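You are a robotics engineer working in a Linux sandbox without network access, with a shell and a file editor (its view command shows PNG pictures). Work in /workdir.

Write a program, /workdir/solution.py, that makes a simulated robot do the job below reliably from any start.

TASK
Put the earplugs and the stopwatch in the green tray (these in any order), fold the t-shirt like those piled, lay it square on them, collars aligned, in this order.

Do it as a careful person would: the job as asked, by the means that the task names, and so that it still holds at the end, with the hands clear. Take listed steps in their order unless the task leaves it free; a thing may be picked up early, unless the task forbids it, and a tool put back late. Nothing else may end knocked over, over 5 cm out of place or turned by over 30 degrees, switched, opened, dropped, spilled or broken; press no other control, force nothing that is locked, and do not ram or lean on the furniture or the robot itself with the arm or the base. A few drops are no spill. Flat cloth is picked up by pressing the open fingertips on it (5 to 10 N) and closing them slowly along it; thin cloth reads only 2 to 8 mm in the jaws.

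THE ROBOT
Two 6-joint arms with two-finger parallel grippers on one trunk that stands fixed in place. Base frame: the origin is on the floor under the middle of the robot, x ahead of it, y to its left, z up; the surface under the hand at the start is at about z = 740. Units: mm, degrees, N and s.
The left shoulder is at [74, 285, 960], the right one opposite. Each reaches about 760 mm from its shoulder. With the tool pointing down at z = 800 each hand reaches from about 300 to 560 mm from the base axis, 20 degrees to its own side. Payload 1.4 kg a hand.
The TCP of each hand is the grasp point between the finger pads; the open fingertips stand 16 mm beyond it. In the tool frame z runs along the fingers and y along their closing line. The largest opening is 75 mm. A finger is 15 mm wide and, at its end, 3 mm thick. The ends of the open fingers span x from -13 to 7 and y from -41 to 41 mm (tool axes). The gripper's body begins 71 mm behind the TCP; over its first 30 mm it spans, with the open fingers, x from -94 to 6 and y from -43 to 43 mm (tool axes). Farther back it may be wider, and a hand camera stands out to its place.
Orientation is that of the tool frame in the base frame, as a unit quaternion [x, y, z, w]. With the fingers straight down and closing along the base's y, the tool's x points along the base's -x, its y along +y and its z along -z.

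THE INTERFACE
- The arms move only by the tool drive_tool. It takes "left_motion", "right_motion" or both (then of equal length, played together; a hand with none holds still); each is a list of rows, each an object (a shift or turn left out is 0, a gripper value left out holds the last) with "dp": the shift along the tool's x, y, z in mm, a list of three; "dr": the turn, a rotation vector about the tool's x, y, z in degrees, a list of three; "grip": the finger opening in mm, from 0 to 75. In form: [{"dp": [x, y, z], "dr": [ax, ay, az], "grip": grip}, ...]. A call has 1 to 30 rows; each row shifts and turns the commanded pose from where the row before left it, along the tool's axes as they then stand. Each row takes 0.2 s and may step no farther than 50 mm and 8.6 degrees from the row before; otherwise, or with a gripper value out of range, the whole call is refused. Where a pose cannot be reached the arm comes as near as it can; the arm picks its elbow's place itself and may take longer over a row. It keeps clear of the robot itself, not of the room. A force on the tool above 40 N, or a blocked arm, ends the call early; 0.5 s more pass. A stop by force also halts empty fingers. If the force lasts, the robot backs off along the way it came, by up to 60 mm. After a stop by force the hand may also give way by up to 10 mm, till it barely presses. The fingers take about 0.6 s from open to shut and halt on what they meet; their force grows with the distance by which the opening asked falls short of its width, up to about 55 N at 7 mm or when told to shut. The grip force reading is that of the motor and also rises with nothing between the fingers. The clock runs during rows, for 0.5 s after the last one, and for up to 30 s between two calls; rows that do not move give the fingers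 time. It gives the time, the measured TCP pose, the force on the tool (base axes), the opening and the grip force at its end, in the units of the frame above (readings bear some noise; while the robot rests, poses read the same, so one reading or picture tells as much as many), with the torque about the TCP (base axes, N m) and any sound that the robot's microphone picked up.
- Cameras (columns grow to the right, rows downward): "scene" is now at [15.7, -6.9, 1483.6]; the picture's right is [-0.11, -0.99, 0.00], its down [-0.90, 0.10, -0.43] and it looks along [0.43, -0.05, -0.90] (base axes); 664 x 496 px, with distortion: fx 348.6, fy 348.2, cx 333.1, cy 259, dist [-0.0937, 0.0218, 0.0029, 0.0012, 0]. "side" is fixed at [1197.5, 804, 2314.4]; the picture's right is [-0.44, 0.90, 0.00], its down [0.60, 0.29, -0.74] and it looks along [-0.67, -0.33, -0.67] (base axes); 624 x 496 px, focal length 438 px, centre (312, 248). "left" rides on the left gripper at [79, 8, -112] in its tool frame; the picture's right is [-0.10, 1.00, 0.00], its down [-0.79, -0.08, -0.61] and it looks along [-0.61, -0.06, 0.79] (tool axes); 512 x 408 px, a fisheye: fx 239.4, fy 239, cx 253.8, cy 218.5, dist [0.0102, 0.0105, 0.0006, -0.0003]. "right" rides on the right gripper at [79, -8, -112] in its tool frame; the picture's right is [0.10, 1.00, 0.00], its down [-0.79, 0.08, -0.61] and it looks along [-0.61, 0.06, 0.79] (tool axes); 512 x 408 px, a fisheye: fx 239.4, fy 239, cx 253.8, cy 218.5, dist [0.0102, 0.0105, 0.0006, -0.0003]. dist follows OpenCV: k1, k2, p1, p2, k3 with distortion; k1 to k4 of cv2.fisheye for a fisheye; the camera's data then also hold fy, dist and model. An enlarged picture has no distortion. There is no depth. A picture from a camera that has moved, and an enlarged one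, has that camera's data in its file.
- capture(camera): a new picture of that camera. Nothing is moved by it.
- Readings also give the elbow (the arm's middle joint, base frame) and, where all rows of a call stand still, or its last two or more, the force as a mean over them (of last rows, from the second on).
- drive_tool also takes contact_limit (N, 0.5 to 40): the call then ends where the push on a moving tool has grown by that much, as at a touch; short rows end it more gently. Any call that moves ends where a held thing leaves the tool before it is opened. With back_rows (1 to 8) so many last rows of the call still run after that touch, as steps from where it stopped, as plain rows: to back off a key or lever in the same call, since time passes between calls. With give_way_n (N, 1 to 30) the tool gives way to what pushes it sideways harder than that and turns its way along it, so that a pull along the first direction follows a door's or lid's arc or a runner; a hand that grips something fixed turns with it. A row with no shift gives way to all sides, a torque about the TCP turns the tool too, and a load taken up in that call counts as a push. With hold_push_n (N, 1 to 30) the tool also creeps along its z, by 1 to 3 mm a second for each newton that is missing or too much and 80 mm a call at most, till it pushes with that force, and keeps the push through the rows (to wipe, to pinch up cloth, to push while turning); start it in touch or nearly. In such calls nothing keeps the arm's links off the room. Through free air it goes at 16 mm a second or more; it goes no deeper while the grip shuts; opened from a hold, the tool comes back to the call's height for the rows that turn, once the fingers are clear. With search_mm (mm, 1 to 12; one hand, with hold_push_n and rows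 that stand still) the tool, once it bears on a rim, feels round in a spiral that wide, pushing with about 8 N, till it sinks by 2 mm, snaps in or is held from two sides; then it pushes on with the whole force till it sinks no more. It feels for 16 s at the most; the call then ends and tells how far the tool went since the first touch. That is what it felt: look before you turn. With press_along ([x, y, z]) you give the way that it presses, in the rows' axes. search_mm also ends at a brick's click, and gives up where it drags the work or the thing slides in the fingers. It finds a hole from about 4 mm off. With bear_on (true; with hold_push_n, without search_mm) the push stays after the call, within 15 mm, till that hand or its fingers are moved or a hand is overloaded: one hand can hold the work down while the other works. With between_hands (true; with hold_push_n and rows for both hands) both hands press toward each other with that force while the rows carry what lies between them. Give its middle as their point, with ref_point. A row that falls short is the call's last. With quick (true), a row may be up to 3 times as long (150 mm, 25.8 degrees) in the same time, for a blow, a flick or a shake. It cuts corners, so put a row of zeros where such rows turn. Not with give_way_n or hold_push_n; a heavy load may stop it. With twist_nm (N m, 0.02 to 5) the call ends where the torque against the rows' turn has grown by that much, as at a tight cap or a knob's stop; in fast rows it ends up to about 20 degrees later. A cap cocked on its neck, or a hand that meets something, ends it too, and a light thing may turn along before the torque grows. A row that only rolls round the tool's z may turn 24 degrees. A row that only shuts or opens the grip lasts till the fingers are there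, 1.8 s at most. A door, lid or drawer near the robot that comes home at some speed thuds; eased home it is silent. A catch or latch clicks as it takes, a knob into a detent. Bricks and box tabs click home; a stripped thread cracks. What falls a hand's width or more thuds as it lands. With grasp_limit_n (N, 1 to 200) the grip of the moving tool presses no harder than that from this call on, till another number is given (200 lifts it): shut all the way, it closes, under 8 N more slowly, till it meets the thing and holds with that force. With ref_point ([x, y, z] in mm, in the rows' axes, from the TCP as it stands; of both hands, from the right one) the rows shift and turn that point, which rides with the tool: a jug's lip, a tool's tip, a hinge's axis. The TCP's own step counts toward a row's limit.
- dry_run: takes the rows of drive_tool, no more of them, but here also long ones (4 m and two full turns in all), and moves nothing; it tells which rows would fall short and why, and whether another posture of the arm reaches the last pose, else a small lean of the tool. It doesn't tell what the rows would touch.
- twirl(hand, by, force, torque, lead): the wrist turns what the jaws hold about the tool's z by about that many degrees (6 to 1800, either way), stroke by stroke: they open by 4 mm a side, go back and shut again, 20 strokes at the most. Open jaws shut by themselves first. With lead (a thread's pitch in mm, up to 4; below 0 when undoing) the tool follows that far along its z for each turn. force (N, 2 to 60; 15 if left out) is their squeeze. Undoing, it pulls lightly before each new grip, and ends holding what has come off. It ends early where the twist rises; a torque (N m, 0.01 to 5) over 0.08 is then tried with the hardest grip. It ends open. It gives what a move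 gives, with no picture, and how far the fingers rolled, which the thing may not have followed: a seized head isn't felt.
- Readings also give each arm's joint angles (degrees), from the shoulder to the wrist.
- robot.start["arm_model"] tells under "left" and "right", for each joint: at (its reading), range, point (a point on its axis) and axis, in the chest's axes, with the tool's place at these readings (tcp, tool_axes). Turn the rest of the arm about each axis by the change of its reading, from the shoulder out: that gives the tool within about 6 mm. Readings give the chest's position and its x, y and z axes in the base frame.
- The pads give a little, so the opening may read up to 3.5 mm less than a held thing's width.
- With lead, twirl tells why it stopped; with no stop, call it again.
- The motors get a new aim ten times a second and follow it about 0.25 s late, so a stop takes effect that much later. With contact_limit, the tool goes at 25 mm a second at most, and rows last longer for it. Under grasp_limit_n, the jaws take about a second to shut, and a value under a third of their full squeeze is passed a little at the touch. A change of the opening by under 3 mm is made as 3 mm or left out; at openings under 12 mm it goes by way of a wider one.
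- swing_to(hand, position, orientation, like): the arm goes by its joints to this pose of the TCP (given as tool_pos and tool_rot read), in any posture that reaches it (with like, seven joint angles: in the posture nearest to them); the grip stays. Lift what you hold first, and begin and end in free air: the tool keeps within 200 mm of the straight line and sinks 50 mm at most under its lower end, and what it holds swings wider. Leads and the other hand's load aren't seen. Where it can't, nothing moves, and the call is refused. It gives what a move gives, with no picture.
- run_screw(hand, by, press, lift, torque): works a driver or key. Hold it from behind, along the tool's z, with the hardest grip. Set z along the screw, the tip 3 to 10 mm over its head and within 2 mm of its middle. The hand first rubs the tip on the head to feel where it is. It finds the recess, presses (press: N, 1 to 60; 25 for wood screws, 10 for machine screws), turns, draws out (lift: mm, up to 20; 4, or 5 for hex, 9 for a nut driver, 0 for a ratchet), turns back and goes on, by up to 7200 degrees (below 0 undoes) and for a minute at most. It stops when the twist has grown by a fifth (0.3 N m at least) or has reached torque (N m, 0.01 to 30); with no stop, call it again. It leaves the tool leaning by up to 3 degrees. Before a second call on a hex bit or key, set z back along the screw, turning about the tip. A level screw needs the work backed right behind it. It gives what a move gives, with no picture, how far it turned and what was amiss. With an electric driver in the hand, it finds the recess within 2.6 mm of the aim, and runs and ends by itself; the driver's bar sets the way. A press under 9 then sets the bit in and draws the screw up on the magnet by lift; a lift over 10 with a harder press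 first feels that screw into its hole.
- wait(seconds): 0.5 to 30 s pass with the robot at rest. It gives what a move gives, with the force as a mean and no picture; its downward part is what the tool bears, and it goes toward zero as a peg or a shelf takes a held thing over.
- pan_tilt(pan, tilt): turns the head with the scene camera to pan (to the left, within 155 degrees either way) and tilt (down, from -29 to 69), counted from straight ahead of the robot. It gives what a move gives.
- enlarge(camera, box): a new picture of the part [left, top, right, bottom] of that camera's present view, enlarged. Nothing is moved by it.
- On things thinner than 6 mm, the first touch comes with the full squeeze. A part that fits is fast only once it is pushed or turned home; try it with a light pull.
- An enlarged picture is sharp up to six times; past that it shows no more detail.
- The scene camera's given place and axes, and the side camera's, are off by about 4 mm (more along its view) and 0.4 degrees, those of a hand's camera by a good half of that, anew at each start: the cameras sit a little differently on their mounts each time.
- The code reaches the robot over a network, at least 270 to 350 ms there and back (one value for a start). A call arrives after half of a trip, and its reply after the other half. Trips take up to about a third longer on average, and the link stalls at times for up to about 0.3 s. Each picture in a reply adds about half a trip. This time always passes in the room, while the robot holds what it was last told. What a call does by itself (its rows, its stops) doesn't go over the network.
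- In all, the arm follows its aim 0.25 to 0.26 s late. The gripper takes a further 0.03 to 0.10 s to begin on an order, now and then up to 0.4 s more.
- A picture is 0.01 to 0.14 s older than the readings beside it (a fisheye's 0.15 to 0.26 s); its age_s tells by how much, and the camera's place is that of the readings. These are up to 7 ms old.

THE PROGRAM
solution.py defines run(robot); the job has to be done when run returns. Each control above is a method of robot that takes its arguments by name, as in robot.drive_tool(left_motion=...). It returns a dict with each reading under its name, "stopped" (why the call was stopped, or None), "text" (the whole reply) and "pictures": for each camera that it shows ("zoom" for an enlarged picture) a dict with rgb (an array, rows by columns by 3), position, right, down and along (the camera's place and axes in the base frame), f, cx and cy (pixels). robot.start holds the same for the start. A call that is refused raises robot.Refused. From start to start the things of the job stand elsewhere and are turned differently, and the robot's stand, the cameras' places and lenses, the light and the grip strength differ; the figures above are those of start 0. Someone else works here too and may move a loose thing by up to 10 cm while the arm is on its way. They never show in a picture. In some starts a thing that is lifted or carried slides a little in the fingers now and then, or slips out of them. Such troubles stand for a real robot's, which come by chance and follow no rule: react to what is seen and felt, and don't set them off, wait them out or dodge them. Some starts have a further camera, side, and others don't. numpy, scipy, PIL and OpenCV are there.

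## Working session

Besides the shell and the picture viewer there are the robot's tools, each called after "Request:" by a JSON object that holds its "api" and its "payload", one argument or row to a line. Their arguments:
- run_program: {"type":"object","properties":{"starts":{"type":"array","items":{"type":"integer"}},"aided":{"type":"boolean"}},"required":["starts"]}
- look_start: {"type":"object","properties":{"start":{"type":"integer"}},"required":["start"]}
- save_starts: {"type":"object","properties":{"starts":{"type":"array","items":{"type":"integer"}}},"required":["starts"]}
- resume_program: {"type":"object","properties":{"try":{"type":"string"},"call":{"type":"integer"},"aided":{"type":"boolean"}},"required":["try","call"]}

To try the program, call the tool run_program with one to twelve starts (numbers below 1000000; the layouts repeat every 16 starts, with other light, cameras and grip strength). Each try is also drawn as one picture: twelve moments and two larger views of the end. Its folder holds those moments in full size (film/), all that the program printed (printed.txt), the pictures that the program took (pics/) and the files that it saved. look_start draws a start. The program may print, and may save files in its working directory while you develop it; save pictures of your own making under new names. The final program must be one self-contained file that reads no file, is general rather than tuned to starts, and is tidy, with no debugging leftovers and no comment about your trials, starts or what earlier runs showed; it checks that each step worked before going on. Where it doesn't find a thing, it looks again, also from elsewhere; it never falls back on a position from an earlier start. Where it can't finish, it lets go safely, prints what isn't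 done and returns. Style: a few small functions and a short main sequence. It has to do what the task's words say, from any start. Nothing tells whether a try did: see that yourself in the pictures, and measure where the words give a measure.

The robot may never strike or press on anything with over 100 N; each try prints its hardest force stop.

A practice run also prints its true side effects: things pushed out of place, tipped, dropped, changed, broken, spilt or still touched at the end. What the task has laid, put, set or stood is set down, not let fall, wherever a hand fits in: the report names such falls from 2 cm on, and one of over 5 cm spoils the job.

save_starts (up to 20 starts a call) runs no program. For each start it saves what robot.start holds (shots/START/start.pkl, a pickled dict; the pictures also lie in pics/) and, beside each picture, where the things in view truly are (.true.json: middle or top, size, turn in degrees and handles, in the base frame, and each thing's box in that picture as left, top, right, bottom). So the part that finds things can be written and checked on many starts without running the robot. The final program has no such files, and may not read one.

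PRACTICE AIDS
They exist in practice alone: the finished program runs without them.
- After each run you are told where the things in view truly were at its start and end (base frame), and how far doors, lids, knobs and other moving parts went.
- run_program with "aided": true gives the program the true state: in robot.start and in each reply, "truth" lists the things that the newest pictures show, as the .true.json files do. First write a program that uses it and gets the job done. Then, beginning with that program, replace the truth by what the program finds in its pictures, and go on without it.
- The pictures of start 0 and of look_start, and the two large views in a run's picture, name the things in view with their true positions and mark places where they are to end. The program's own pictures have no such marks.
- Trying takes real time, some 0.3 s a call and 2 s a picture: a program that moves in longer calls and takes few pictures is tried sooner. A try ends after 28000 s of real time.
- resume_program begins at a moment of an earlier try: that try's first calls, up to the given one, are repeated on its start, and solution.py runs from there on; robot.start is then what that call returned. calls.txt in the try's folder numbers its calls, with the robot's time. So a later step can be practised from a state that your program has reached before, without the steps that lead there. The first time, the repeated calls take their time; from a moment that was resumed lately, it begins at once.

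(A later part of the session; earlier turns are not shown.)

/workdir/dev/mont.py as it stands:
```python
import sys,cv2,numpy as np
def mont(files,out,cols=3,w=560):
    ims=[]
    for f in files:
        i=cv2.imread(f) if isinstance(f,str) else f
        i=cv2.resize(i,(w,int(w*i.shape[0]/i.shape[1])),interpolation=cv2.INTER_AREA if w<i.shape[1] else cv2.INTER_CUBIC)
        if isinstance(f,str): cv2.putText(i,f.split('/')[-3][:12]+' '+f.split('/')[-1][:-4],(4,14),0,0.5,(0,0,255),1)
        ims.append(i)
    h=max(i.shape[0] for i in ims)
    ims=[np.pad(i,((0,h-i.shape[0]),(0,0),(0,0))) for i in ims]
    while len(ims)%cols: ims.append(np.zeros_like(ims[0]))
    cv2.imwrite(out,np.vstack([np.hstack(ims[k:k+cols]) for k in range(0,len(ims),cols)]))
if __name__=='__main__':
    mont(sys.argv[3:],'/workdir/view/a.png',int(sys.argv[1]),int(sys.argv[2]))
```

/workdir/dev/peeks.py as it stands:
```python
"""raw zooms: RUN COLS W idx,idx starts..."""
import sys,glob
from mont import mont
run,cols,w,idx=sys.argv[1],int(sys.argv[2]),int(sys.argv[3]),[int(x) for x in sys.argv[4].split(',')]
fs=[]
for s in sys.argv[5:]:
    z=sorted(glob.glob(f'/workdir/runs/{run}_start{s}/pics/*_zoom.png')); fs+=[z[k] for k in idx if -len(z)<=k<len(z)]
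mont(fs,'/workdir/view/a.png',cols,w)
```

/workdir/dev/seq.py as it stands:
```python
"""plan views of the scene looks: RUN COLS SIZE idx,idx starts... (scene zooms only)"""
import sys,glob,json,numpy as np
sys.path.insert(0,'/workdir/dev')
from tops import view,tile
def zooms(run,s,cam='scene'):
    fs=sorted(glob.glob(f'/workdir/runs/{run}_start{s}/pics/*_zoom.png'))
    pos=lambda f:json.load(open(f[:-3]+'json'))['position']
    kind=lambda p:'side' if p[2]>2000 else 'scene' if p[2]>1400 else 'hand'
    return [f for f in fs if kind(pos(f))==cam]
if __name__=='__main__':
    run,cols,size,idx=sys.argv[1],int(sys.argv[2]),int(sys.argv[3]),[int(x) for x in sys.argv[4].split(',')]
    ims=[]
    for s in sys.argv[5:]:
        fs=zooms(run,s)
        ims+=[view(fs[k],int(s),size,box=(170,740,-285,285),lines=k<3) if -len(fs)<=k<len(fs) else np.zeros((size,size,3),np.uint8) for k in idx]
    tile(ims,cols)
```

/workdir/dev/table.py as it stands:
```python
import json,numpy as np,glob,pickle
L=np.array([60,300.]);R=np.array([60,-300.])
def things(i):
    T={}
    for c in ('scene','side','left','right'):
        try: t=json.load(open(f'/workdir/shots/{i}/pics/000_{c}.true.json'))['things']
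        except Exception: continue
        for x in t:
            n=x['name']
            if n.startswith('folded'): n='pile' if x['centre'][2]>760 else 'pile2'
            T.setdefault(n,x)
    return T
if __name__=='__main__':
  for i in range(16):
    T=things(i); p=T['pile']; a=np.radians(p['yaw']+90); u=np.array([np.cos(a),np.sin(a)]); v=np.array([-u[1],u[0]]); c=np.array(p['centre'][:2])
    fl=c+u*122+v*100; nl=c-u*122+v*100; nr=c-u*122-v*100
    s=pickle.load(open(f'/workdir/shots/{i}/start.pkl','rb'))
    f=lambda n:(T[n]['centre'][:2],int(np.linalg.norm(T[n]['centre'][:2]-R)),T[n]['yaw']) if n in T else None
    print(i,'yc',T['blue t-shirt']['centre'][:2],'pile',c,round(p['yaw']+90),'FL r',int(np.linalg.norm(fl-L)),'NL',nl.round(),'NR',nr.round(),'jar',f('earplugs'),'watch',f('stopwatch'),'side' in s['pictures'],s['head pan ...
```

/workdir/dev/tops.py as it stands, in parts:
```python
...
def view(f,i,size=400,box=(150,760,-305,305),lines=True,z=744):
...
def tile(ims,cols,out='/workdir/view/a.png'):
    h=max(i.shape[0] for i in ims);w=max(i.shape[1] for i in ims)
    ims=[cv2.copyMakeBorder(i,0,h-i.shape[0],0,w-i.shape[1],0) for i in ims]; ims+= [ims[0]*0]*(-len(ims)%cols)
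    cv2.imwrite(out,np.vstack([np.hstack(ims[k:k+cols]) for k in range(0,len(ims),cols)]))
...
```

Request:
{"api": "run_program", "payload": {
  "starts": [0,4,9,2,7,3,13,12,6,5,15,11],
  "aided": true
}}

```text
start 0: the program ran to its end; ended at 173 s after 131 calls; force stops 0; side effects: none; picture: runs/013_start0/film.png
truly, at the start (base frame, mm): earplugs middle [576.0, -532.0, 762.0], turned -110.0 degrees; odds tray top [505.0, 320.0, 744.0], turned 0.0 degrees; stopwatch middle [500.0, -392.0, 750.0], turned 13.0 degrees; blue t-shirt middle [444.0, -70.0, 742.0], its own corners (two of the hem, then the upper outer ends) [[191.0, -261.0, 742.0], [178.0, 103.0, 742.0], [561.0, 209.0, 743.0], [580.0, -340.0, 743.0]], the middle of its top edge [668.0, -62.0, 742.0], 100% lying open; folded blue t-shirt middle [303.0, -453.0, 771.0], turned -89.0 degrees; folded blue t-shirt middle [312.0, -460.0, 750.0], turned -91.0 degrees; green tray middle [505.0, 320.0, 757.0], turned 0.0 degrees
truly, at the end (base frame, mm): earplugs middle [576.0, -532.0, 762.0], turned -110.0 degrees; odds tray top [505.0, 320.0, 744.0], turned 0.0 degrees; stopwatch middle [500.0, -392.0, 750.0], turned 13.0 degrees; blue t-shirt middle [307.0, -454.0, 796.0], its own corners (two of the hem, then the upper outer ends) [[384.0, -358.0, 788.0], [393.0, -539.0, 787.0], [360.0, -434.0, 787.0], [316.0, -447.0, 786.0]], the middle of its top edge [324.0, -464.0, 797.0], 25% lying open; folded blue t-shirt middle [303.0, -453.0, 771.0], turned -89.0 degrees; folded blue t-shirt middle [312.0, -460.0, 750.0], turned -91.0 degrees; green tray middle [505.0, 320.0, 757.0], turned 0.0 degrees; plug-on coil middle [162.0, -1010.0, 753.0], turned -90.0 degrees
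fold=110 high=0.5 ahead=(0, 185) brush=0 side=0 radius=35 tilt=12 sweep=1
gap 4.1 
line 112 hem 7 40 gap 4.1 
line 106 hem 0 60 strip 213 0.1 1.9 2 3 top 680 off -8 gap 3.9 4.6 hem 291 
packet 366.0 -80.0 -3 206.0 231.0 0.99 REG 0.35 gap 4.4 
packet 336.0 -47.0 -16 205.0 231.0 0.95 gap 3.7 9.0 over y-32 l64 t-102 3.5 | y1 l11 t31 8.3 | end l y-5 l58 t-59 -8 -7 18 3.5 |

start 4: the program ran to its end; ended at 175 s after 124 calls; force stops 1, the hardest at 40 N; side effects: none; picture: runs/013_start4/film.png
truly, at the start (base frame, mm): earplugs middle [573.0, -492.0, 762.0], turned 88.0 degrees; odds tray top [505.0, 370.0, 744.0], turned 0.0 degrees; stopwatch middle [549.0, -407.0, 750.0], turned 6.0 degrees; blue t-shirt middle [444.0, -20.0, 742.0], its own corners (two of the hem, then the upper outer ends) [[191.0, -211.0, 742.0], [178.0, 153.0, 742.0], [561.0, 259.0, 743.0], [580.0, -290.0, 743.0]], the middle of its top edge [668.0, -12.0, 742.0], 100% lying open; folded blue t-shirt middle [306.0, -377.0, 771.0], turned -85.0 degrees; folded blue t-shirt middle [320.0, -381.0, 750.0], turned -87.0 degrees
truly, at the end (base frame, mm): earplugs middle [573.0, -492.0, 762.0], turned 88.0 degrees; odds tray top [505.0, 370.0, 744.0], turned 0.0 degrees; stopwatch middle [549.0, -407.0, 750.0], turned 6.0 degrees; blue t-shirt middle [253.0, -272.0, 786.0], its own corners (two of the hem, then the upper outer ends) [[342.0, -270.0, 782.0], [319.0, -191.0, 744.0], [258.0, -247.0, 749.0], [246.0, -297.0, 801.0]], the middle of its top edge [254.0, -320.0, 785.0], 18% lying open; folded blue t-shirt middle [306.0, -377.0, 771.0], turned -85.0 degrees; folded blue t-shirt middle [320.0, -381.0, 750.0], turned -87.0 degrees; green tray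 middle [505.0, 370.0, 757.0], turned 0.0 degrees; plug-on coil middle [162.0, -960.0, 753.0], turned -90.0 degrees; plug-on coil middle [162.0, -1015.0, 753.0], turned -82.0 degrees
fold=110 high=0.58 ahead=(0, 185) brush=22 side=0 radius=70 tilt=25 sweep=1
gap 4.2 
line 111 hem 6 34 r e 2 5 12 at 4 0 5 | gap 4.1 
line 103 hem 13 38 strip 215 0.7 3.8 2 4 top 686 off -6 gap 2.7 3.7 hem 290 end r y2 l35 t-178 0 2 11 3.7 | 
packet 337.0 -50.0 -7 208.0 234.0 1.0 REG 0.58 l e 7 -1 -12 at -8 3 -12 | gap 4.2 
packet 317.0 47.0 -15 203.0 230.0 0.94 r e 7 7 -6 at -3 -8 -10 | STOP close stopped in row 7 (right hand): the force on the tool passed its limit at 40 N (the readings are from after the stop); the commanded pose is now the measured one []
gap 6.1 4.1 over y-14 l47 t-90 4.2 | y5 l11 t33 4.1 | end l y2 l51 t-55 -14 -5 3 4.2 |

start 9: the program ran to its end; ended at 172 s after 129 calls; force stops 0; side effects: none; picture: runs/013_start9/film.png
truly, at the start (base frame, mm): earplugs middle [708.0, -242.0, 762.0], turned -101.0 degrees; odds tray top [505.0, 470.0, 744.0], turned 0.0 degrees; stopwatch middle [533.0, -452.0, 750.0], turned 119.0 degrees; blue t-shirt middle [444.0, 80.0, 742.0], its own corners (two of the hem, then the upper outer ends) [[191.0, -111.0, 742.0], [178.0, 253.0, 742.0], [561.0, 359.0, 743.0], [580.0, -190.0, 743.0]], the middle of its top edge [668.0, 88.0, 742.0], 100% lying open; folded blue t-shirt middle [307.0, -261.0, 771.0], turned -84.0 degrees; folded blue t-shirt middle [321.0, -264.0, 750.0], turned -87.0 degrees; plug-on coil middle [162.0, -860.0, 753.0], turned -90.0 degrees
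truly, at the end (base frame, mm): earplugs middle [708.0, -242.0, 762.0], turned -101.0 degrees; odds tray top [505.0, 470.0, 744.0], turned 0.0 degrees; stopwatch middle [533.0, -452.0, 750.0], turned 119.0 degrees; blue t-shirt middle [284.0, -258.0, 802.0], its own corners (two of the hem, then the upper outer ends) [[334.0, -237.0, 783.0], [370.0, -332.0, 793.0], [325.0, -195.0, 796.0], [320.0, -224.0, 782.0]], the middle of its top edge [261.0, -238.0, 794.0], 20% lying open; plug-on coil middle [162.0, -860.0, 753.0], turned -90.0 degrees; green tray middle [505.0, 470.0, 757.0], turned 0.0 degrees; plug-on coil middle [162.0, -915.0, 753.0], turned -82.0 degrees; folded blue t-shirt middle [307.0, -261.0, 771.0], turned -84.0 degrees; folded blue t-shirt middle [321.0, -264.0, 750.0], turned -87.0 degrees; plug-on coil middle [162.0, -973.0, 753.0], turned -96.0 degrees
fold=110 high=0.5 ahead=(60, 95) brush=0 side=0 radius=70 tilt=12 sweep=1
gap 4.0 end l y-14 l18 t-31 2 -3 9 4.0 | 
line 101 hem 5 40 gap 2.1 end r y21 l40 t32 0 0 4 1.9 | 
line 107 hem -6 92 strip 201 0.4 0.6 2 5 top 672 off 1 r e -6 -9 -6 at 2 3 1 | gap 3.8 4.8 hem 286 end l y1 l36 t-178 -1 -4 14 3.6 | 
packet 325.0 57.0 8 200.0 219.0 0.95 l e -3 -19 -13 at -4 4 -11 | gap 3.8 
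packet 302.0 202.0 0 198.0 231.0 0.9 r e -1 -13 -7 at -1 1 -5 | gap 6.1 7.6 over y6 l36 t-67 4.0 | y6 l12 t31 6.5 | end r y5 l30 t46 -11 3 -5 6.3 |

start 2: the program ran to its end; ended at 172 s after 126 calls; force stops 1, the hardest at 40 N; side effects: none; picture: runs/013_start2/film.png
truly, at the start (base frame, mm): earplugs middle [679.0, -493.0, 762.0], turned -138.0 degrees; odds tray top [505.0, 320.0, 744.0], turned 0.0 degrees; stopwatch middle [545.0, -482.0, 750.0], turned -63.0 degrees; blue t-shirt middle [444.0, -70.0, 742.0], its own corners (two of the hem, then the upper outer ends) [[191.0, -261.0, 742.0], [178.0, 103.0, 742.0], [561.0, 209.0, 743.0], [580.0, -340.0, 743.0]], the middle of its top edge [668.0, -62.0, 742.0], 100% lying open; folded blue t-shirt middle [316.0, -426.0, 771.0], turned -98.0 degrees; folded blue t-shirt middle [325.0, -442.0, 750.0], turned -101.0 degrees
truly, at the end (base frame, mm): earplugs middle [679.0, -493.0, 762.0], turned -138.0 degrees; odds tray top [505.0, 320.0, 744.0], turned 0.0 degrees; stopwatch middle [545.0, -482.0, 750.0], turned -63.0 degrees; blue t-shirt middle [261.0, -384.0, 786.0], its own corners (two of the hem, then the upper outer ends) [[252.0, -193.0, 748.0], [374.0, -295.0, 747.0], [297.0, -450.0, 787.0], [326.0, -305.0, 776.0]], the middle of its top edge [279.0, -407.0, 817.0], 30% lying open; folded blue t-shirt middle [316.0, -426.0, 771.0], turned -98.0 degrees; folded blue t-shirt middle [325.0, -442.0, 750.0], turned -101.0 degrees; green tray middle [505.0, 320.0, 757.0], turned 0.0 degrees
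fold=110 high=0.58 ahead=(60, 95) brush=22 side=40 radius=35 tilt=25 sweep=1
gap 2.7 
line 110 hem 7 33 gap 4.1 
line 106 hem 3 51 strip 212 -1.1 1.4 3 5 top 678 off -5 gap 3.1 3.4 hem 275 
packet 310.0 -65.0 9 214.0 223.0 0.99 l e 0 -11 -5 at -1 0 0 | gap 3.7 end l y50 l1 t-137 -1 -3 -1 1.7 | 
packet 337.0 40.0 -29 218.0 228.0 0.95 REG 0.48 STOP press stopped in row 4 (right hand): the force on the tool passed its limit at 40 N (the readings are from after the stop); the commanded pose is now the measured one []
gap 0.0 4.8 over y-18 l49 t-88 0.0 | y-9 l11 t21 4.4 | end l y-11 l55 t-62 3 6 4 0.0 | end r y-9 l30 t31 -9 3 -3 4.4 |

start 7: the program ran to its end; ended at 171 s after 123 calls; force stops 0; side effects: none; picture: runs/013_start7/film.png
truly, at the start (base frame, mm): earplugs middle [561.0, -399.0, 762.0], turned 136.0 degrees; odds tray top [505.0, 370.0, 744.0], turned 0.0 degrees; stopwatch middle [697.0, -322.0, 750.0], turned 90.0 degrees; blue t-shirt middle [444.0, -20.0, 742.0], its own corners (two of the hem, then the upper outer ends) [[191.0, -211.0, 742.0], [178.0, 153.0, 742.0], [561.0, 259.0, 743.0], [580.0, -290.0, 743.0]], the middle of its top edge [668.0, -12.0, 742.0], 100% lying open; folded blue t-shirt middle [303.0, -379.0, 771.0], turned -80.0 degrees; folded blue t-shirt middle [316.0, -377.0, 750.0], turned -82.0 degrees
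truly, at the end (base frame, mm): earplugs middle [561.0, -399.0, 762.0], turned 136.0 degrees; odds tray top [505.0, 370.0, 744.0], turned 0.0 degrees; stopwatch middle [697.0, -322.0, 750.0], turned 90.0 degrees; blue t-shirt middle [284.0, -371.0, 795.0], its own corners (two of the hem, then the upper outer ends) [[353.0, -310.0, 783.0], [400.0, -432.0, 790.0], [292.0, -423.0, 786.0], [308.0, -325.0, 786.0]], the middle of its top edge [311.0, -359.0, 803.0], 25% lying open; folded blue t-shirt middle [303.0, -379.0, 771.0], turned -80.0 degrees; folded blue t-shirt middle [316.0, -377.0, 750.0], turned -82.0 degrees; green tray middle [505.0, 370.0, 757.0], turned 0.0 degrees; plug-on coil middle [162.0, -960.0, 753.0], turned -90.0 degrees
fold=110 high=0.5 ahead=(0, 185) brush=22 side=40 radius=35 tilt=12 sweep=0.6
gap 4.4 
line 108 hem 17 35 gap 4.4 
line 104 hem 0 77 strip 213 -1.1 0.8 2 6 top 683 off -3 gap 4.1 4.1 hem 286 
packet 362.0 -7.0 -3 213.0 243.0 0.97 l e 11 -6 -8 at -1 3 -5 | gap 5.2 
packet 331.0 70.0 -31 210.0 254.0 0.94 REG 0.52 r e 1 -10 -4 at -4 -4 -4 | gap 7.0 4.1 over y-7 l48 t-84 6.3 | y9 l11 t40 4.1 |

start 3: the program ran to its end; ended at 166 s after 123 calls; force stops 1, the hardest at 40 N; side effects: none; picture: runs/013_start3/film.png
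truly, at the start (base frame, mm): earplugs middle [624.0, -451.0, 762.0], turned -145.0 degrees; odds tray top [505.0, 470.0, 744.0], turned 0.0 degrees; stopwatch middle [536.0, -267.0, 750.0], turned 127.0 degrees; blue t-shirt middle [444.0, 80.0, 742.0], its own corners (two of the hem, then the upper outer ends) [[191.0, -111.0, 742.0], [178.0, 253.0, 742.0], [561.0, 359.0, 743.0], [580.0, -190.0, 743.0]], the middle of its top edge [668.0, 88.0, 742.0], 100% lying open; folded blue t-shirt middle [308.0, -247.0, 771.0], turned -92.0 degrees; folded blue t-shirt middle [317.0, -258.0, 750.0], turned -95.0 degrees; plug-on coil middle [162.0, -860.0, 753.0], turned -90.0 degrees
truly, at the end (base frame, mm): earplugs middle [624.0, -451.0, 762.0], turned -145.0 degrees; odds tray top [505.0, 470.0, 744.0], turned 0.0 degrees; stopwatch middle [536.0, -267.0, 750.0], turned 127.0 degrees; blue t-shirt middle [343.0, 250.0, 754.0], its own corners (two of the hem, then the upper outer ends) [[433.0, 295.0, 747.0], [401.0, 129.0, 747.0], [412.0, 271.0, 757.0], [406.0, 228.0, 751.0]], the middle of its top edge [340.0, 261.0, 756.0], 26% lying open; plug-on coil middle [162.0, -860.0, 753.0], turned -90.0 degrees; green tray middle [505.0, 470.0, 757.0], turned 0.0 degrees; plug-on coil middle [162.0, -915.0, 753.0], turned -82.0 degrees; plug-on coil middle [162.0, -973.0, 753.0], turned -96.0 degrees; folded blue t-shirt middle [308.0, -247.0, 771.0], turned -92.0 degrees; folded blue t-shirt middle [317.0, -258.0, 750.0], turned -95.0 degrees
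fold=110 high=0.58 ahead=(0, 185) brush=0 side=40 radius=70 tilt=25 sweep=0.6
l e -1 -14 -1 at 1 1 0 | gap 3.1 
line 119 hem -2 39 gap 4.3 
line 100 hem 1 57 strip 209 1.3 1.4 2 5 top 672 off -8 REG None l e -6 -8 -14 at -5 1 -8 | gap 3.9 3.1 hem 304 
packet 378.0 72.0 -5 192.0 233.0 0.93 REG 0.56 gap 3.1 
packet 337.0 245.0 -10 192.0 248.0 0.91 REG 0.6 REG 0.59 STOP close stopped in row 4 (right hand): the force on the tool passed its limit at 40 N (the readings are from after the stop); the commanded pose is now the measured one []
gap 21.8 22.2 over y-2 l36 t-74 21.4 | y-2 l10 t27 23.0 | end l y-1 l48 t-58 -1 9 -11 21.4 |

start 13: the program ran to its end; ended at 177 s after 129 calls; force stops 0; side effects: none; picture: runs/013_start13/film.png
truly, at the start (base frame, mm): earplugs middle [772.0, -371.0, 762.0], turned 26.0 degrees; odds tray top [505.0, 320.0, 744.0], turned 0.0 degrees; stopwatch middle [550.0, -468.0, 750.0], turned -4.0 degrees; blue t-shirt middle [444.0, -70.0, 742.0], its own corners (two of the hem, then the upper outer ends) [[191.0, -261.0, 742.0], [178.0, 103.0, 742.0], [561.0, 209.0, 743.0], [580.0, -340.0, 743.0]], the middle of its top edge [668.0, -62.0, 742.0], 100% lying open; folded blue t-shirt middle [327.0, -453.0, 771.0], turned -91.0 degrees; folded blue t-shirt middle [336.0, -462.0, 750.0], turned -94.0 degrees; green tray middle [505.0, 320.0, 757.0], turned 0.0 degrees
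truly, at the end (base frame, mm): earplugs middle [772.0, -371.0, 762.0], turned 26.0 degrees; odds tray top [505.0, 320.0, 744.0], turned 0.0 degrees; stopwatch middle [550.0, -468.0, 750.0], turned -4.0 degrees; blue t-shirt middle [326.0, -455.0, 793.0], its own corners (two of the hem, then the upper outer ends) [[418.0, -356.0, 788.0], [430.0, -541.0, 796.0], [382.0, -421.0, 792.0], [384.0, -469.0, 788.0]], the middle of its top edge [326.0, -469.0, 799.0], 27% lying open; folded blue t-shirt middle [327.0, -453.0, 771.0], turned -91.0 degrees; folded blue t-shirt middle [336.0, -462.0, 750.0], turned -94.0 degrees; green tray middle [505.0, 320.0, 757.0], turned 0.0 degrees; plug-on coil middle [162.0, -1010.0, 753.0], turned -90.0 degrees
fold=114 high=0.5 ahead=(60, 95) brush=22 side=0 radius=70 tilt=12 sweep=1
gap 4.0 
line 120 hem 3 47 gap 3.6 
line 101 hem -1 57 strip 212 0.3 1.1 2 4 top 673 off -3 REG None gap 3.2 4.0 hem 285 
packet 329.0 -72.0 -7 212.0 234.0 1.0 gap 4.0 
packet 310.0 1.0 -14 207.0 235.0 0.92 r e 6 0 -6 at -5 -2 -10 | gap 8.4 6.0 over y3 l57 t-97 7.6 | y-2 l11 t29 4.4 |

start 12: the program ran to its end; ended at 193 s after 141 calls; force stops 1, the hardest at 40 N; side effects: none; picture: runs/013_start12/film.png
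truly, at the start (base frame, mm): earplugs middle [708.0, -354.0, 762.0], turned -62.0 degrees; odds tray top [505.0, 370.0, 744.0], turned 0.0 degrees; stopwatch middle [534.0, -364.0, 750.0], turned -90.0 degrees; blue t-shirt middle [444.0, -20.0, 742.0], its own corners (two of the hem, then the upper outer ends) [[191.0, -211.0, 742.0], [178.0, 153.0, 742.0], [561.0, 259.0, 743.0], [580.0, -290.0, 743.0]], the middle of its top edge [668.0, -12.0, 742.0], 100% lying open; folded blue t-shirt middle [297.0, -413.0, 771.0], turned -94.0 degrees; folded blue t-shirt middle [306.0, -425.0, 750.0], turned -96.0 degrees; green tray middle [505.0, 370.0, 757.0], turned 0.0 degrees
truly, at the end (base frame, mm): earplugs middle [708.0, -354.0, 762.0], turned -62.0 degrees; odds tray top [505.0, 370.0, 744.0], turned 0.0 degrees; stopwatch middle [534.0, -364.0, 750.0], turned -90.0 degrees; blue t-shirt middle [326.0, -15.0, 753.0], its own corners (two of the hem, then the upper outer ends) [[428.0, 127.0, 742.0], [385.0, -149.0, 747.0], [382.0, 4.0, 750.0], [387.0, -41.0, 746.0]], the middle of its top edge [336.0, -9.0, 767.0], 29% lying open; folded blue t-shirt middle [297.0, -413.0, 771.0], turned -94.0 degrees; folded blue t-shirt middle [306.0, -425.0, 750.0], turned -96.0 degrees; green tray middle [505.0, 370.0, 757.0], turned 0.0 degrees; plug-on coil middle [162.0, -960.0, 753.0], turned -90.0 degrees
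fold=114 high=0.58 ahead=(60, 95) brush=0 side=0 radius=35 tilt=25 sweep=1
gap 4.1 
line 121 hem 0 76 r e 5 10 -2 at -2 0 -3 | gap 3.7 
line 100 hem 60 67 r e -18 -2 -4 at 0 1 -7 | gap 0.0 end r y2 l9 t171 -6 -3 -1 0.0 | 
strip 226 0.2 9.7 2 31 top 677 off -17 gap 3.3 4.1 hem 283 
packet 348.0 -33.0 0 212.0 281.0 0.88 l e 6 12 -4 at 1 -2 0 | gap 4.4 
packet 332.0 3.0 -17 200.0 282.0 0.86 r e -1 9 -9 at -7 -7 -10 | STOP close stopped in row 4 (right hand): the force on the tool passed its limit at 40 N (the readings are from after the stop); the commanded pose is now the measured one []
gap 21.5 22.2 over y-9 l39 t-84 21.5 | y-4 l11 t24 22.2 | end l y-3 l48 t-61 -3 6 -11 21.5 |

start 6: the program ran to its end; ended at 173 s after 125 calls; force stops 0; side effects: none; picture: runs/013_start6/film.png
truly, at the start (base frame, mm): earplugs middle [702.0, -249.0, 762.0], turned -159.0 degrees; odds tray top [505.0, 470.0, 744.0], turned 0.0 degrees; stopwatch middle [543.0, -313.0, 750.0], turned -127.0 degrees; blue t-shirt middle [444.0, 80.0, 742.0], its own corners (two of the hem, then the upper outer ends) [[191.0, -111.0, 742.0], [178.0, 253.0, 742.0], [561.0, 359.0, 743.0], [580.0, -190.0, 743.0]], the middle of its top edge [668.0, 88.0, 742.0], 100% lying open; folded blue t-shirt middle [312.0, -266.0, 771.0], turned -88.0 degrees; folded blue t-shirt middle [322.0, -273.0, 750.0], turned -90.0 degrees
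truly, at the end (base frame, mm): earplugs middle [702.0, -249.0, 762.0], turned -159.0 degrees; odds tray top [505.0, 470.0, 744.0], turned 0.0 degrees; stopwatch middle [543.0, -313.0, 750.0], turned -127.0 degrees; blue t-shirt middle [284.0, -185.0, 796.0], its own corners (two of the hem, then the upper outer ends) [[358.0, -178.0, 783.0], [299.0, -76.0, 742.0], [255.0, -149.0, 768.0], [304.0, -225.0, 792.0]], the middle of its top edge [292.0, -258.0, 835.0], 18% lying open; plug-on coil middle [162.0, -860.0, 753.0], turned -90.0 degrees; green tray middle [505.0, 470.0, 757.0], turned 0.0 degrees; plug-on coil middle [162.0, -915.0, 753.0], turned -82.0 degrees; folded blue t-shirt middle [312.0, -266.0, 771.0], turned -88.0 degrees; plug-on coil middle [162.0, -973.0, 753.0], turned -96.0 degrees; folded blue t-shirt middle [322.0, -273.0, 750.0], turned -90.0 degrees
fold=114 high=0.5 ahead=(0, 185) brush=0 side=0 radius=35 tilt=12 sweep=1
gap 3.0 
line 113 hem -4 75 gap 2.7 
line 94 hem 11 49 strip 201 0.8 3.3 2 5 top 686 off -6 gap 3.8 3.8 hem 299 
packet 358.0 81.0 -6 194.0 216.0 0.97 l e -1 -3 -9 at -2 0 -10 | gap 4.2 
packet 328.0 113.0 -4 201.0 221.0 0.95 gap 8.0 0.0 over y2 l34 t-71 7.2 | y2 l11 t26 0.0 | end r y2 l30 t40 -8 1 -4 0.0 |

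start 5: the program ran to its end; ended at 190 s after 139 calls; force stops 0; side effects: none; picture: runs/013_start5/film.png
truly, at the start (base frame, mm): earplugs middle [577.0, -360.0, 762.0], turned -34.0 degrees; odds tray top [555.0, 370.0, 744.0], turned 0.0 degrees; stopwatch middle [571.0, -466.0, 750.0], turned -107.0 degrees; blue t-shirt middle [494.0, -20.0, 742.0], its own corners (two of the hem, then the upper outer ends) [[241.0, -211.0, 742.0], [228.0, 153.0, 742.0], [611.0, 259.0, 743.0], [630.0, -290.0, 743.0]], the middle of its top edge [718.0, -12.0, 742.0], 100% lying open; folded blue t-shirt middle [360.0, -378.0, 771.0], turned -95.0 degrees; folded blue t-shirt middle [369.0, -391.0, 750.0], turned -98.0 degrees
truly, at the end (base frame, mm): earplugs middle [577.0, -360.0, 762.0], turned -34.0 degrees; odds tray top [555.0, 370.0, 744.0], turned 0.0 degrees; stopwatch middle [571.0, -466.0, 750.0], turned -107.0 degrees; blue t-shirt middle [269.0, -246.0, 773.0], its own corners (two of the hem, then the upper outer ends) [[314.0, -108.0, 741.0], [322.0, -232.0, 747.0], [288.0, -134.0, 756.0], [307.0, -304.0, 798.0]], the middle of its top edge [301.0, -353.0, 799.0], 24% lying open; folded blue t-shirt middle [360.0, -378.0, 771.0], turned -95.0 degrees; folded blue t-shirt middle [369.0, -391.0, 750.0], turned -98.0 degrees; plug-on coil middle [212.0, -960.0, 753.0], turned -90.0 degrees; green tray middle [555.0, 370.0, 757.0], turned 0.0 degrees; plug-on coil middle [212.0, -1015.0, 753.0], turned -82.0 degrees
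fold=114 high=0.58 ahead=(0, 185) brush=22 side=40 radius=70 tilt=25 sweep=1
l e 8 -12 1 at -2 1 -1 | gap 2.5 2.5 
l e 0 -6 12 at 7 0 6 | gap 3.4 end l y-16 l28 t-28 3 -4 10 2.9 | 
line 111 hem 9 41 gap 3.4 
line 104 hem 10 37 strip 213 -1.2 1.3 2 5 top 687 off 10 REG 0.45 l e 8 -9 7 at -3 -1 -10 | gap 2.9 5.0 hem 314 end l y2 l31 t-174 1 -5 13 2.7 | 
packet 359.0 -17.0 5 202.0 243.0 0.97 l e 9 -13 -3 at 0 1 0 | gap 3.6 
packet 325.0 149.0 -20 206.0 248.0 0.94 gap 5.0 0.0 over y-5 l36 t-77 4.2 | y-5 l11 t21 0.0 | end r y-5 l31 t31 -4 -1 -2 0.0 |

start 15: the program ran to its end; ended at 172 s after 124 calls; force stops 0; side effects: none; picture: runs/013_start15/film.png
truly, at the start (base frame, mm): earplugs middle [689.0, -348.0, 762.0], turned 107.0 degrees; odds tray top [505.0, 470.0, 744.0], turned 0.0 degrees; stopwatch middle [464.0, -489.0, 750.0], turned 71.0 degrees; blue t-shirt middle [444.0, 80.0, 742.0], its own corners (two of the hem, then the upper outer ends) [[191.0, -111.0, 742.0], [178.0, 253.0, 742.0], [561.0, 359.0, 743.0], [580.0, -190.0, 743.0]], the middle of its top edge [668.0, 88.0, 742.0], 100% lying open; folded blue t-shirt middle [335.0, -284.0, 771.0], turned -107.0 degrees; folded blue t-shirt middle [341.0, -295.0, 750.0], turned -110.0 degrees; plug-on coil middle [162.0, -860.0, 753.0], turned -90.0 degrees; plug-on coil middle [162.0, -915.0, 753.0], turned -82.0 degrees
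truly, at the end (base frame, mm): earplugs middle [689.0, -348.0, 762.0], turned 107.0 degrees; odds tray top [505.0, 470.0, 744.0], turned 0.0 degrees; stopwatch middle [464.0, -489.0, 750.0], turned 71.0 degrees; blue t-shirt middle [243.0, -319.0, 785.0], its own corners (two of the hem, then the upper outer ends) [[301.0, -219.0, 803.0], [348.0, -399.0, 775.0], [244.0, -291.0, 805.0], [271.0, -253.0, 791.0]], the middle of its top edge [256.0, -353.0, 817.0], 22% lying open; green tray middle [505.0, 470.0, 757.0], turned 0.0 degrees; plug-on coil middle [162.0, -860.0, 753.0], turned -90.0 degrees; plug-on coil middle [162.0, -915.0, 753.0], turned -82.0 degrees; folded blue t-shirt middle [335.0, -284.0, 771.0], turned -107.0 degrees; folded blue t-shirt middle [341.0, -295.0, 750.0], turned -110.0 degrees; plug-on coil middle [162.0, -973.0, 753.0], turned -96.0 degrees
fold=114 high=0.5 ahead=(60, 95) brush=0 side=40 radius=70 tilt=12 sweep=0.6
gap 3.9 
line 110 hem 12 32 gap 3.2 
line 93 hem -4 104 strip 201 -0.4 0.4 1 4 top 676 off 3 REG None gap 4.4 3.9 hem 283 
packet 333.0 92.0 -4 213.0 224.0 0.97 l e 9 -7 -6 at 1 -1 -2 | gap 4.1 
packet 347.0 256.0 -21 207.0 239.0 0.94 REG 0.49 gap 0.0 7.4 over y-17 l36 t-90 0.0 | y-17 l11 t10 6.4 | end l y-16 l49 t-74 -3 4 -4 0.0 | end r y-18 l30 t23 -13 6 -2 6.2 |

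start 11: the program ran to its end; ended at 206 s after 130 calls; force stops 1, the hardest at 40 N; side effects: none; picture: runs/013_start11/film.png
truly, at the start (base frame, mm): earplugs middle [555.0, -331.0, 762.0], turned -1.0 degrees; odds tray top [555.0, 470.0, 744.0], turned 0.0 degrees; stopwatch middle [561.0, -462.0, 750.0], turned 17.0 degrees; blue t-shirt middle [494.0, 80.0, 742.0], its own corners (two of the hem, then the upper outer ends) [[241.0, -111.0, 742.0], [228.0, 253.0, 742.0], [611.0, 359.0, 743.0], [630.0, -190.0, 743.0]], the middle of its top edge [718.0, 88.0, 742.0], 100% lying open; folded blue t-shirt middle [347.0, -315.0, 771.0], turned -96.0 degrees; folded blue t-shirt middle [356.0, -328.0, 750.0], turned -98.0 degrees; plug-on coil middle [212.0, -860.0, 753.0], turned -90.0 degrees
truly, at the end (base frame, mm): earplugs middle [555.0, -331.0, 762.0], turned -1.0 degrees; odds tray top [555.0, 470.0, 744.0], turned 0.0 degrees; stopwatch middle [561.0, -462.0, 750.0], turned 17.0 degrees; blue t-shirt middle [274.0, -183.0, 777.0], its own corners (two of the hem, then the upper outer ends) [[189.0, -88.0, 754.0], [270.0, -74.0, 749.0], [225.0, -206.0, 746.0], [207.0, -110.0, 760.0]], the middle of its top edge [201.0, -150.0, 746.0], 20% lying open; plug-on coil middle [212.0, -860.0, 753.0], turned -90.0 degrees; plug-on coil middle [212.0, -915.0, 753.0], turned -82.0 degrees; green tray middle [555.0, 470.0, 757.0], turned 0.0 degrees; folded blue t-shirt middle [348.0, -315.0, 771.0], turned -96.0 degrees; folded blue t-shirt middle [357.0, -329.0, 750.0], turned -99.0 degrees; plug-on coil middle [212.0, -973.0, 753.0], turned -96.0 degrees; plug-on coil middle [212.0, -1028.0, 753.0], turned -86.0 degrees
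fold=114 high=0.58 ahead=(60, 95) brush=22 side=40 radius=35 tilt=25 sweep=0.6
l e 11 1 3 at -3 1 1 | r e 12 -2 2 at -2 0 2 | gap 3.1 3.4 
l e 12 1 5 at -1 -1 1 | gap 4.2 
line 113 hem -3 35 r e 15 0 10 at 0 2 2 | gap 4.2 
line 97 hem 11 41 strip 204 2.2 3.2 2 7 top 692 off -5 l e 10 -4 4 at 0 0 -2 | r e 13 7 7 at -1 -2 -4 | gap 4.2 3.1 hem 290 end r y1 l32 t176 1 3 10 3.1 | 
packet 313.0 74.0 -7 217.0 240.0 0.93 gap 1.1 end l y65 l1 t-134 -2 -2 -3 0.6 | 
packet 311.0 66.0 -1 217.0 241.0 0.93 l e 13 -2 5 at 1 0 3 | r e 11 -1 1 at 2 0 0 | STOP close stopped in row 6 (right hand): the force on the tool passed its limit at 40 N (the readings are from after the stop); the commanded pose is now the measured one []
gap 5.3 5.9 over y-6 l34 t-78 2.0 | y-6 l11 t19 5.9 | end l y-8 l50 t-65 -11 -1 -3 2.0 |
```

```bash
cd /workdir/dev; cat > seq2.py <<'E'
"""plan views of scene looks: RUN COLS SIZE idx,idx starts... ; smaller box"""
import sys,numpy as np
from seq import zooms
from tops import view,tile
run,cols,size,idx=sys.argv[1],int(sys.argv[2]),int(sys.argv[3]),[int(x) for x in sys.argv[4].split(',')]
ims=[]
for s in sys.argv[5:]:
    fs=zooms(run,s)
    ims+=[view(fs[k],int(s),size,box=(170,710,-230,310),lines=False) for k in idx]
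tile(ims,cols)
E
python3 seq2.py 013 8 230 -5,-4,-3,-2 0 4 9 2 7 3 13 12 6 5 15 11
```

```text
(no output)
```

View /workdir/view/a.png

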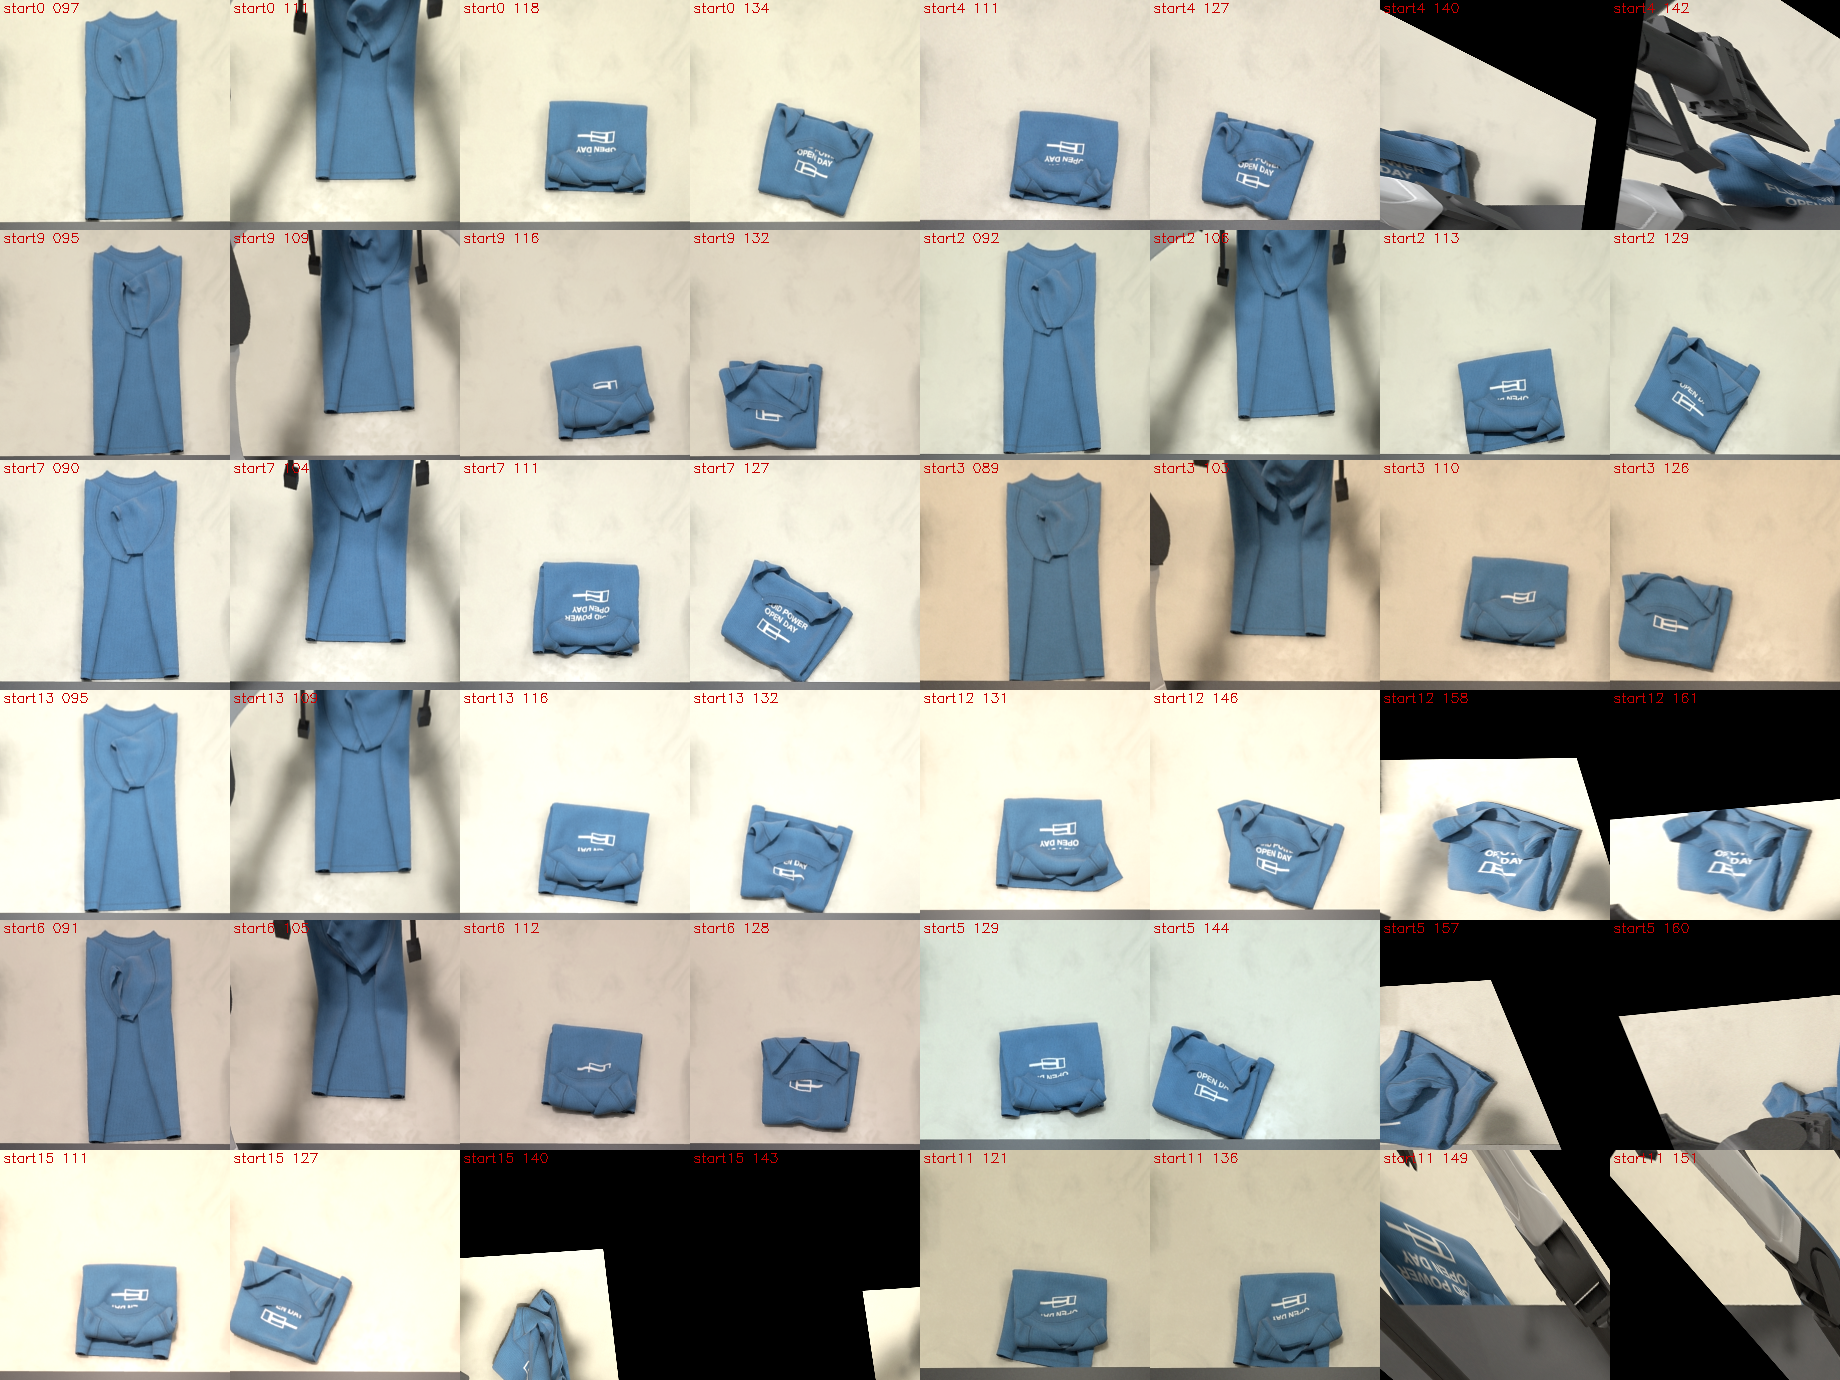

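```bash
cd /workdir/dev; python3 peeks.py 013 9 210 -3,-2,-1 0 13 7 9 4 6 15 5 2
```

```text
(no output)
```

View /workdir/view/a.png

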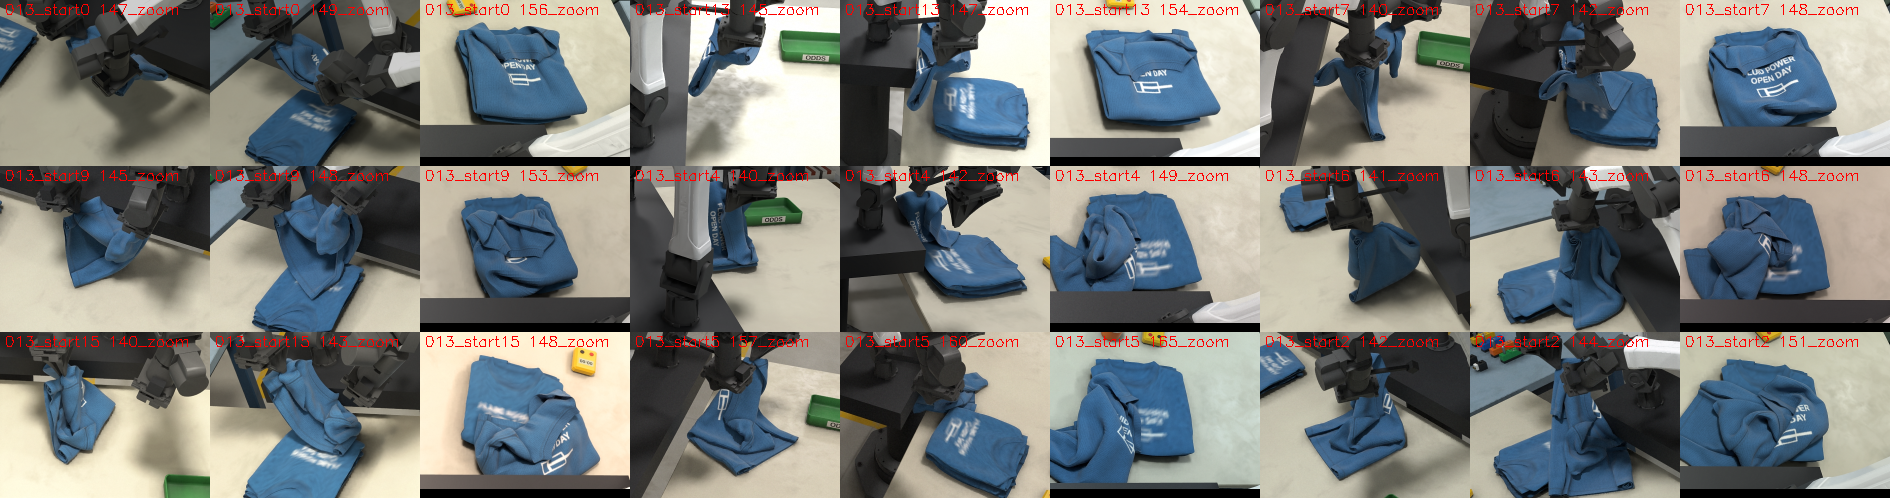

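```bash
cd /workdir/dev; cat > hands.py <<'E'
"""last hand pictures of a run: RUN COLS W idx,idx starts..."""
import sys,glob,cv2,numpy as np
from mont import mont
run,cols,w,idx=sys.argv[1],int(sys.argv[2]),int(sys.argv[3]),[int(x) for x in sys.argv[4].split(',')]
ims=[]
for s in sys.argv[5:]:
    for k in idx:
        for h in ('left','right'):
            f=sorted(glob.glob(f'/workdir/runs/{run}_start{s}/pics/*_{h}.png'))[k]
            im=cv2.imread(f)[70:370,76:436]; im=np.clip((im/255.)**.7*270,0,255).astype(np.uint8).copy()
            cv2.putText(im,s+' '+f.split('/')[-1][:-4],(4,16),0,.6,(0,0,255),2); ims.append(im)
mont(ims,'/workdir/view/a.png',cols,w)
E
ls /workdir/runs/013_start0/pics | grep png | tail -22 | tr '\n' ' '; tail -22 /workdir/runs/013_start0/calls.txt | cut -c1-100; python3 hands.py 013 6 300 -1 0 13 7 9 4 6 15 5 2 3 12 11
```

```text
069_zoom.png 071_left.png 083_zoom.png 085_right.png 097_zoom.png 100_left.png 101_right.png 106_left.png 107_right.png 111_zoom.png 114_zoom.png 118_zoom.png 121_left.png 125_left.png 134_zoom.png 136_left.png 137_right.png 142_left.png 143_right.png 147_zoom.png 149_zoom.png 156_zoom.png 110 126.9 s drive_tool
111 129.2 s drive_tool
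112 133.6 s drive_tool
113 133.9 s enlarge
114 139.1 s drive_tool
115 139.4 s capture
116 139.9 s capture
117 141.5 s drive_tool
118 142.7 s drive_tool
119 144.3 s drive_tool
120 144.6 s capture
121 145.1 s capture
122 148.1 s drive_tool
123 151.4 s drive_tool
124 151.7 s enlarge
125 157.1 s drive_tool
126 157.4 s enlarge
127 161.1 s drive_tool
128 163.8 s drive_tool
129 170.8 s drive_tool
130 172.4 s drive_tool
131 172.7 s enlarge
```

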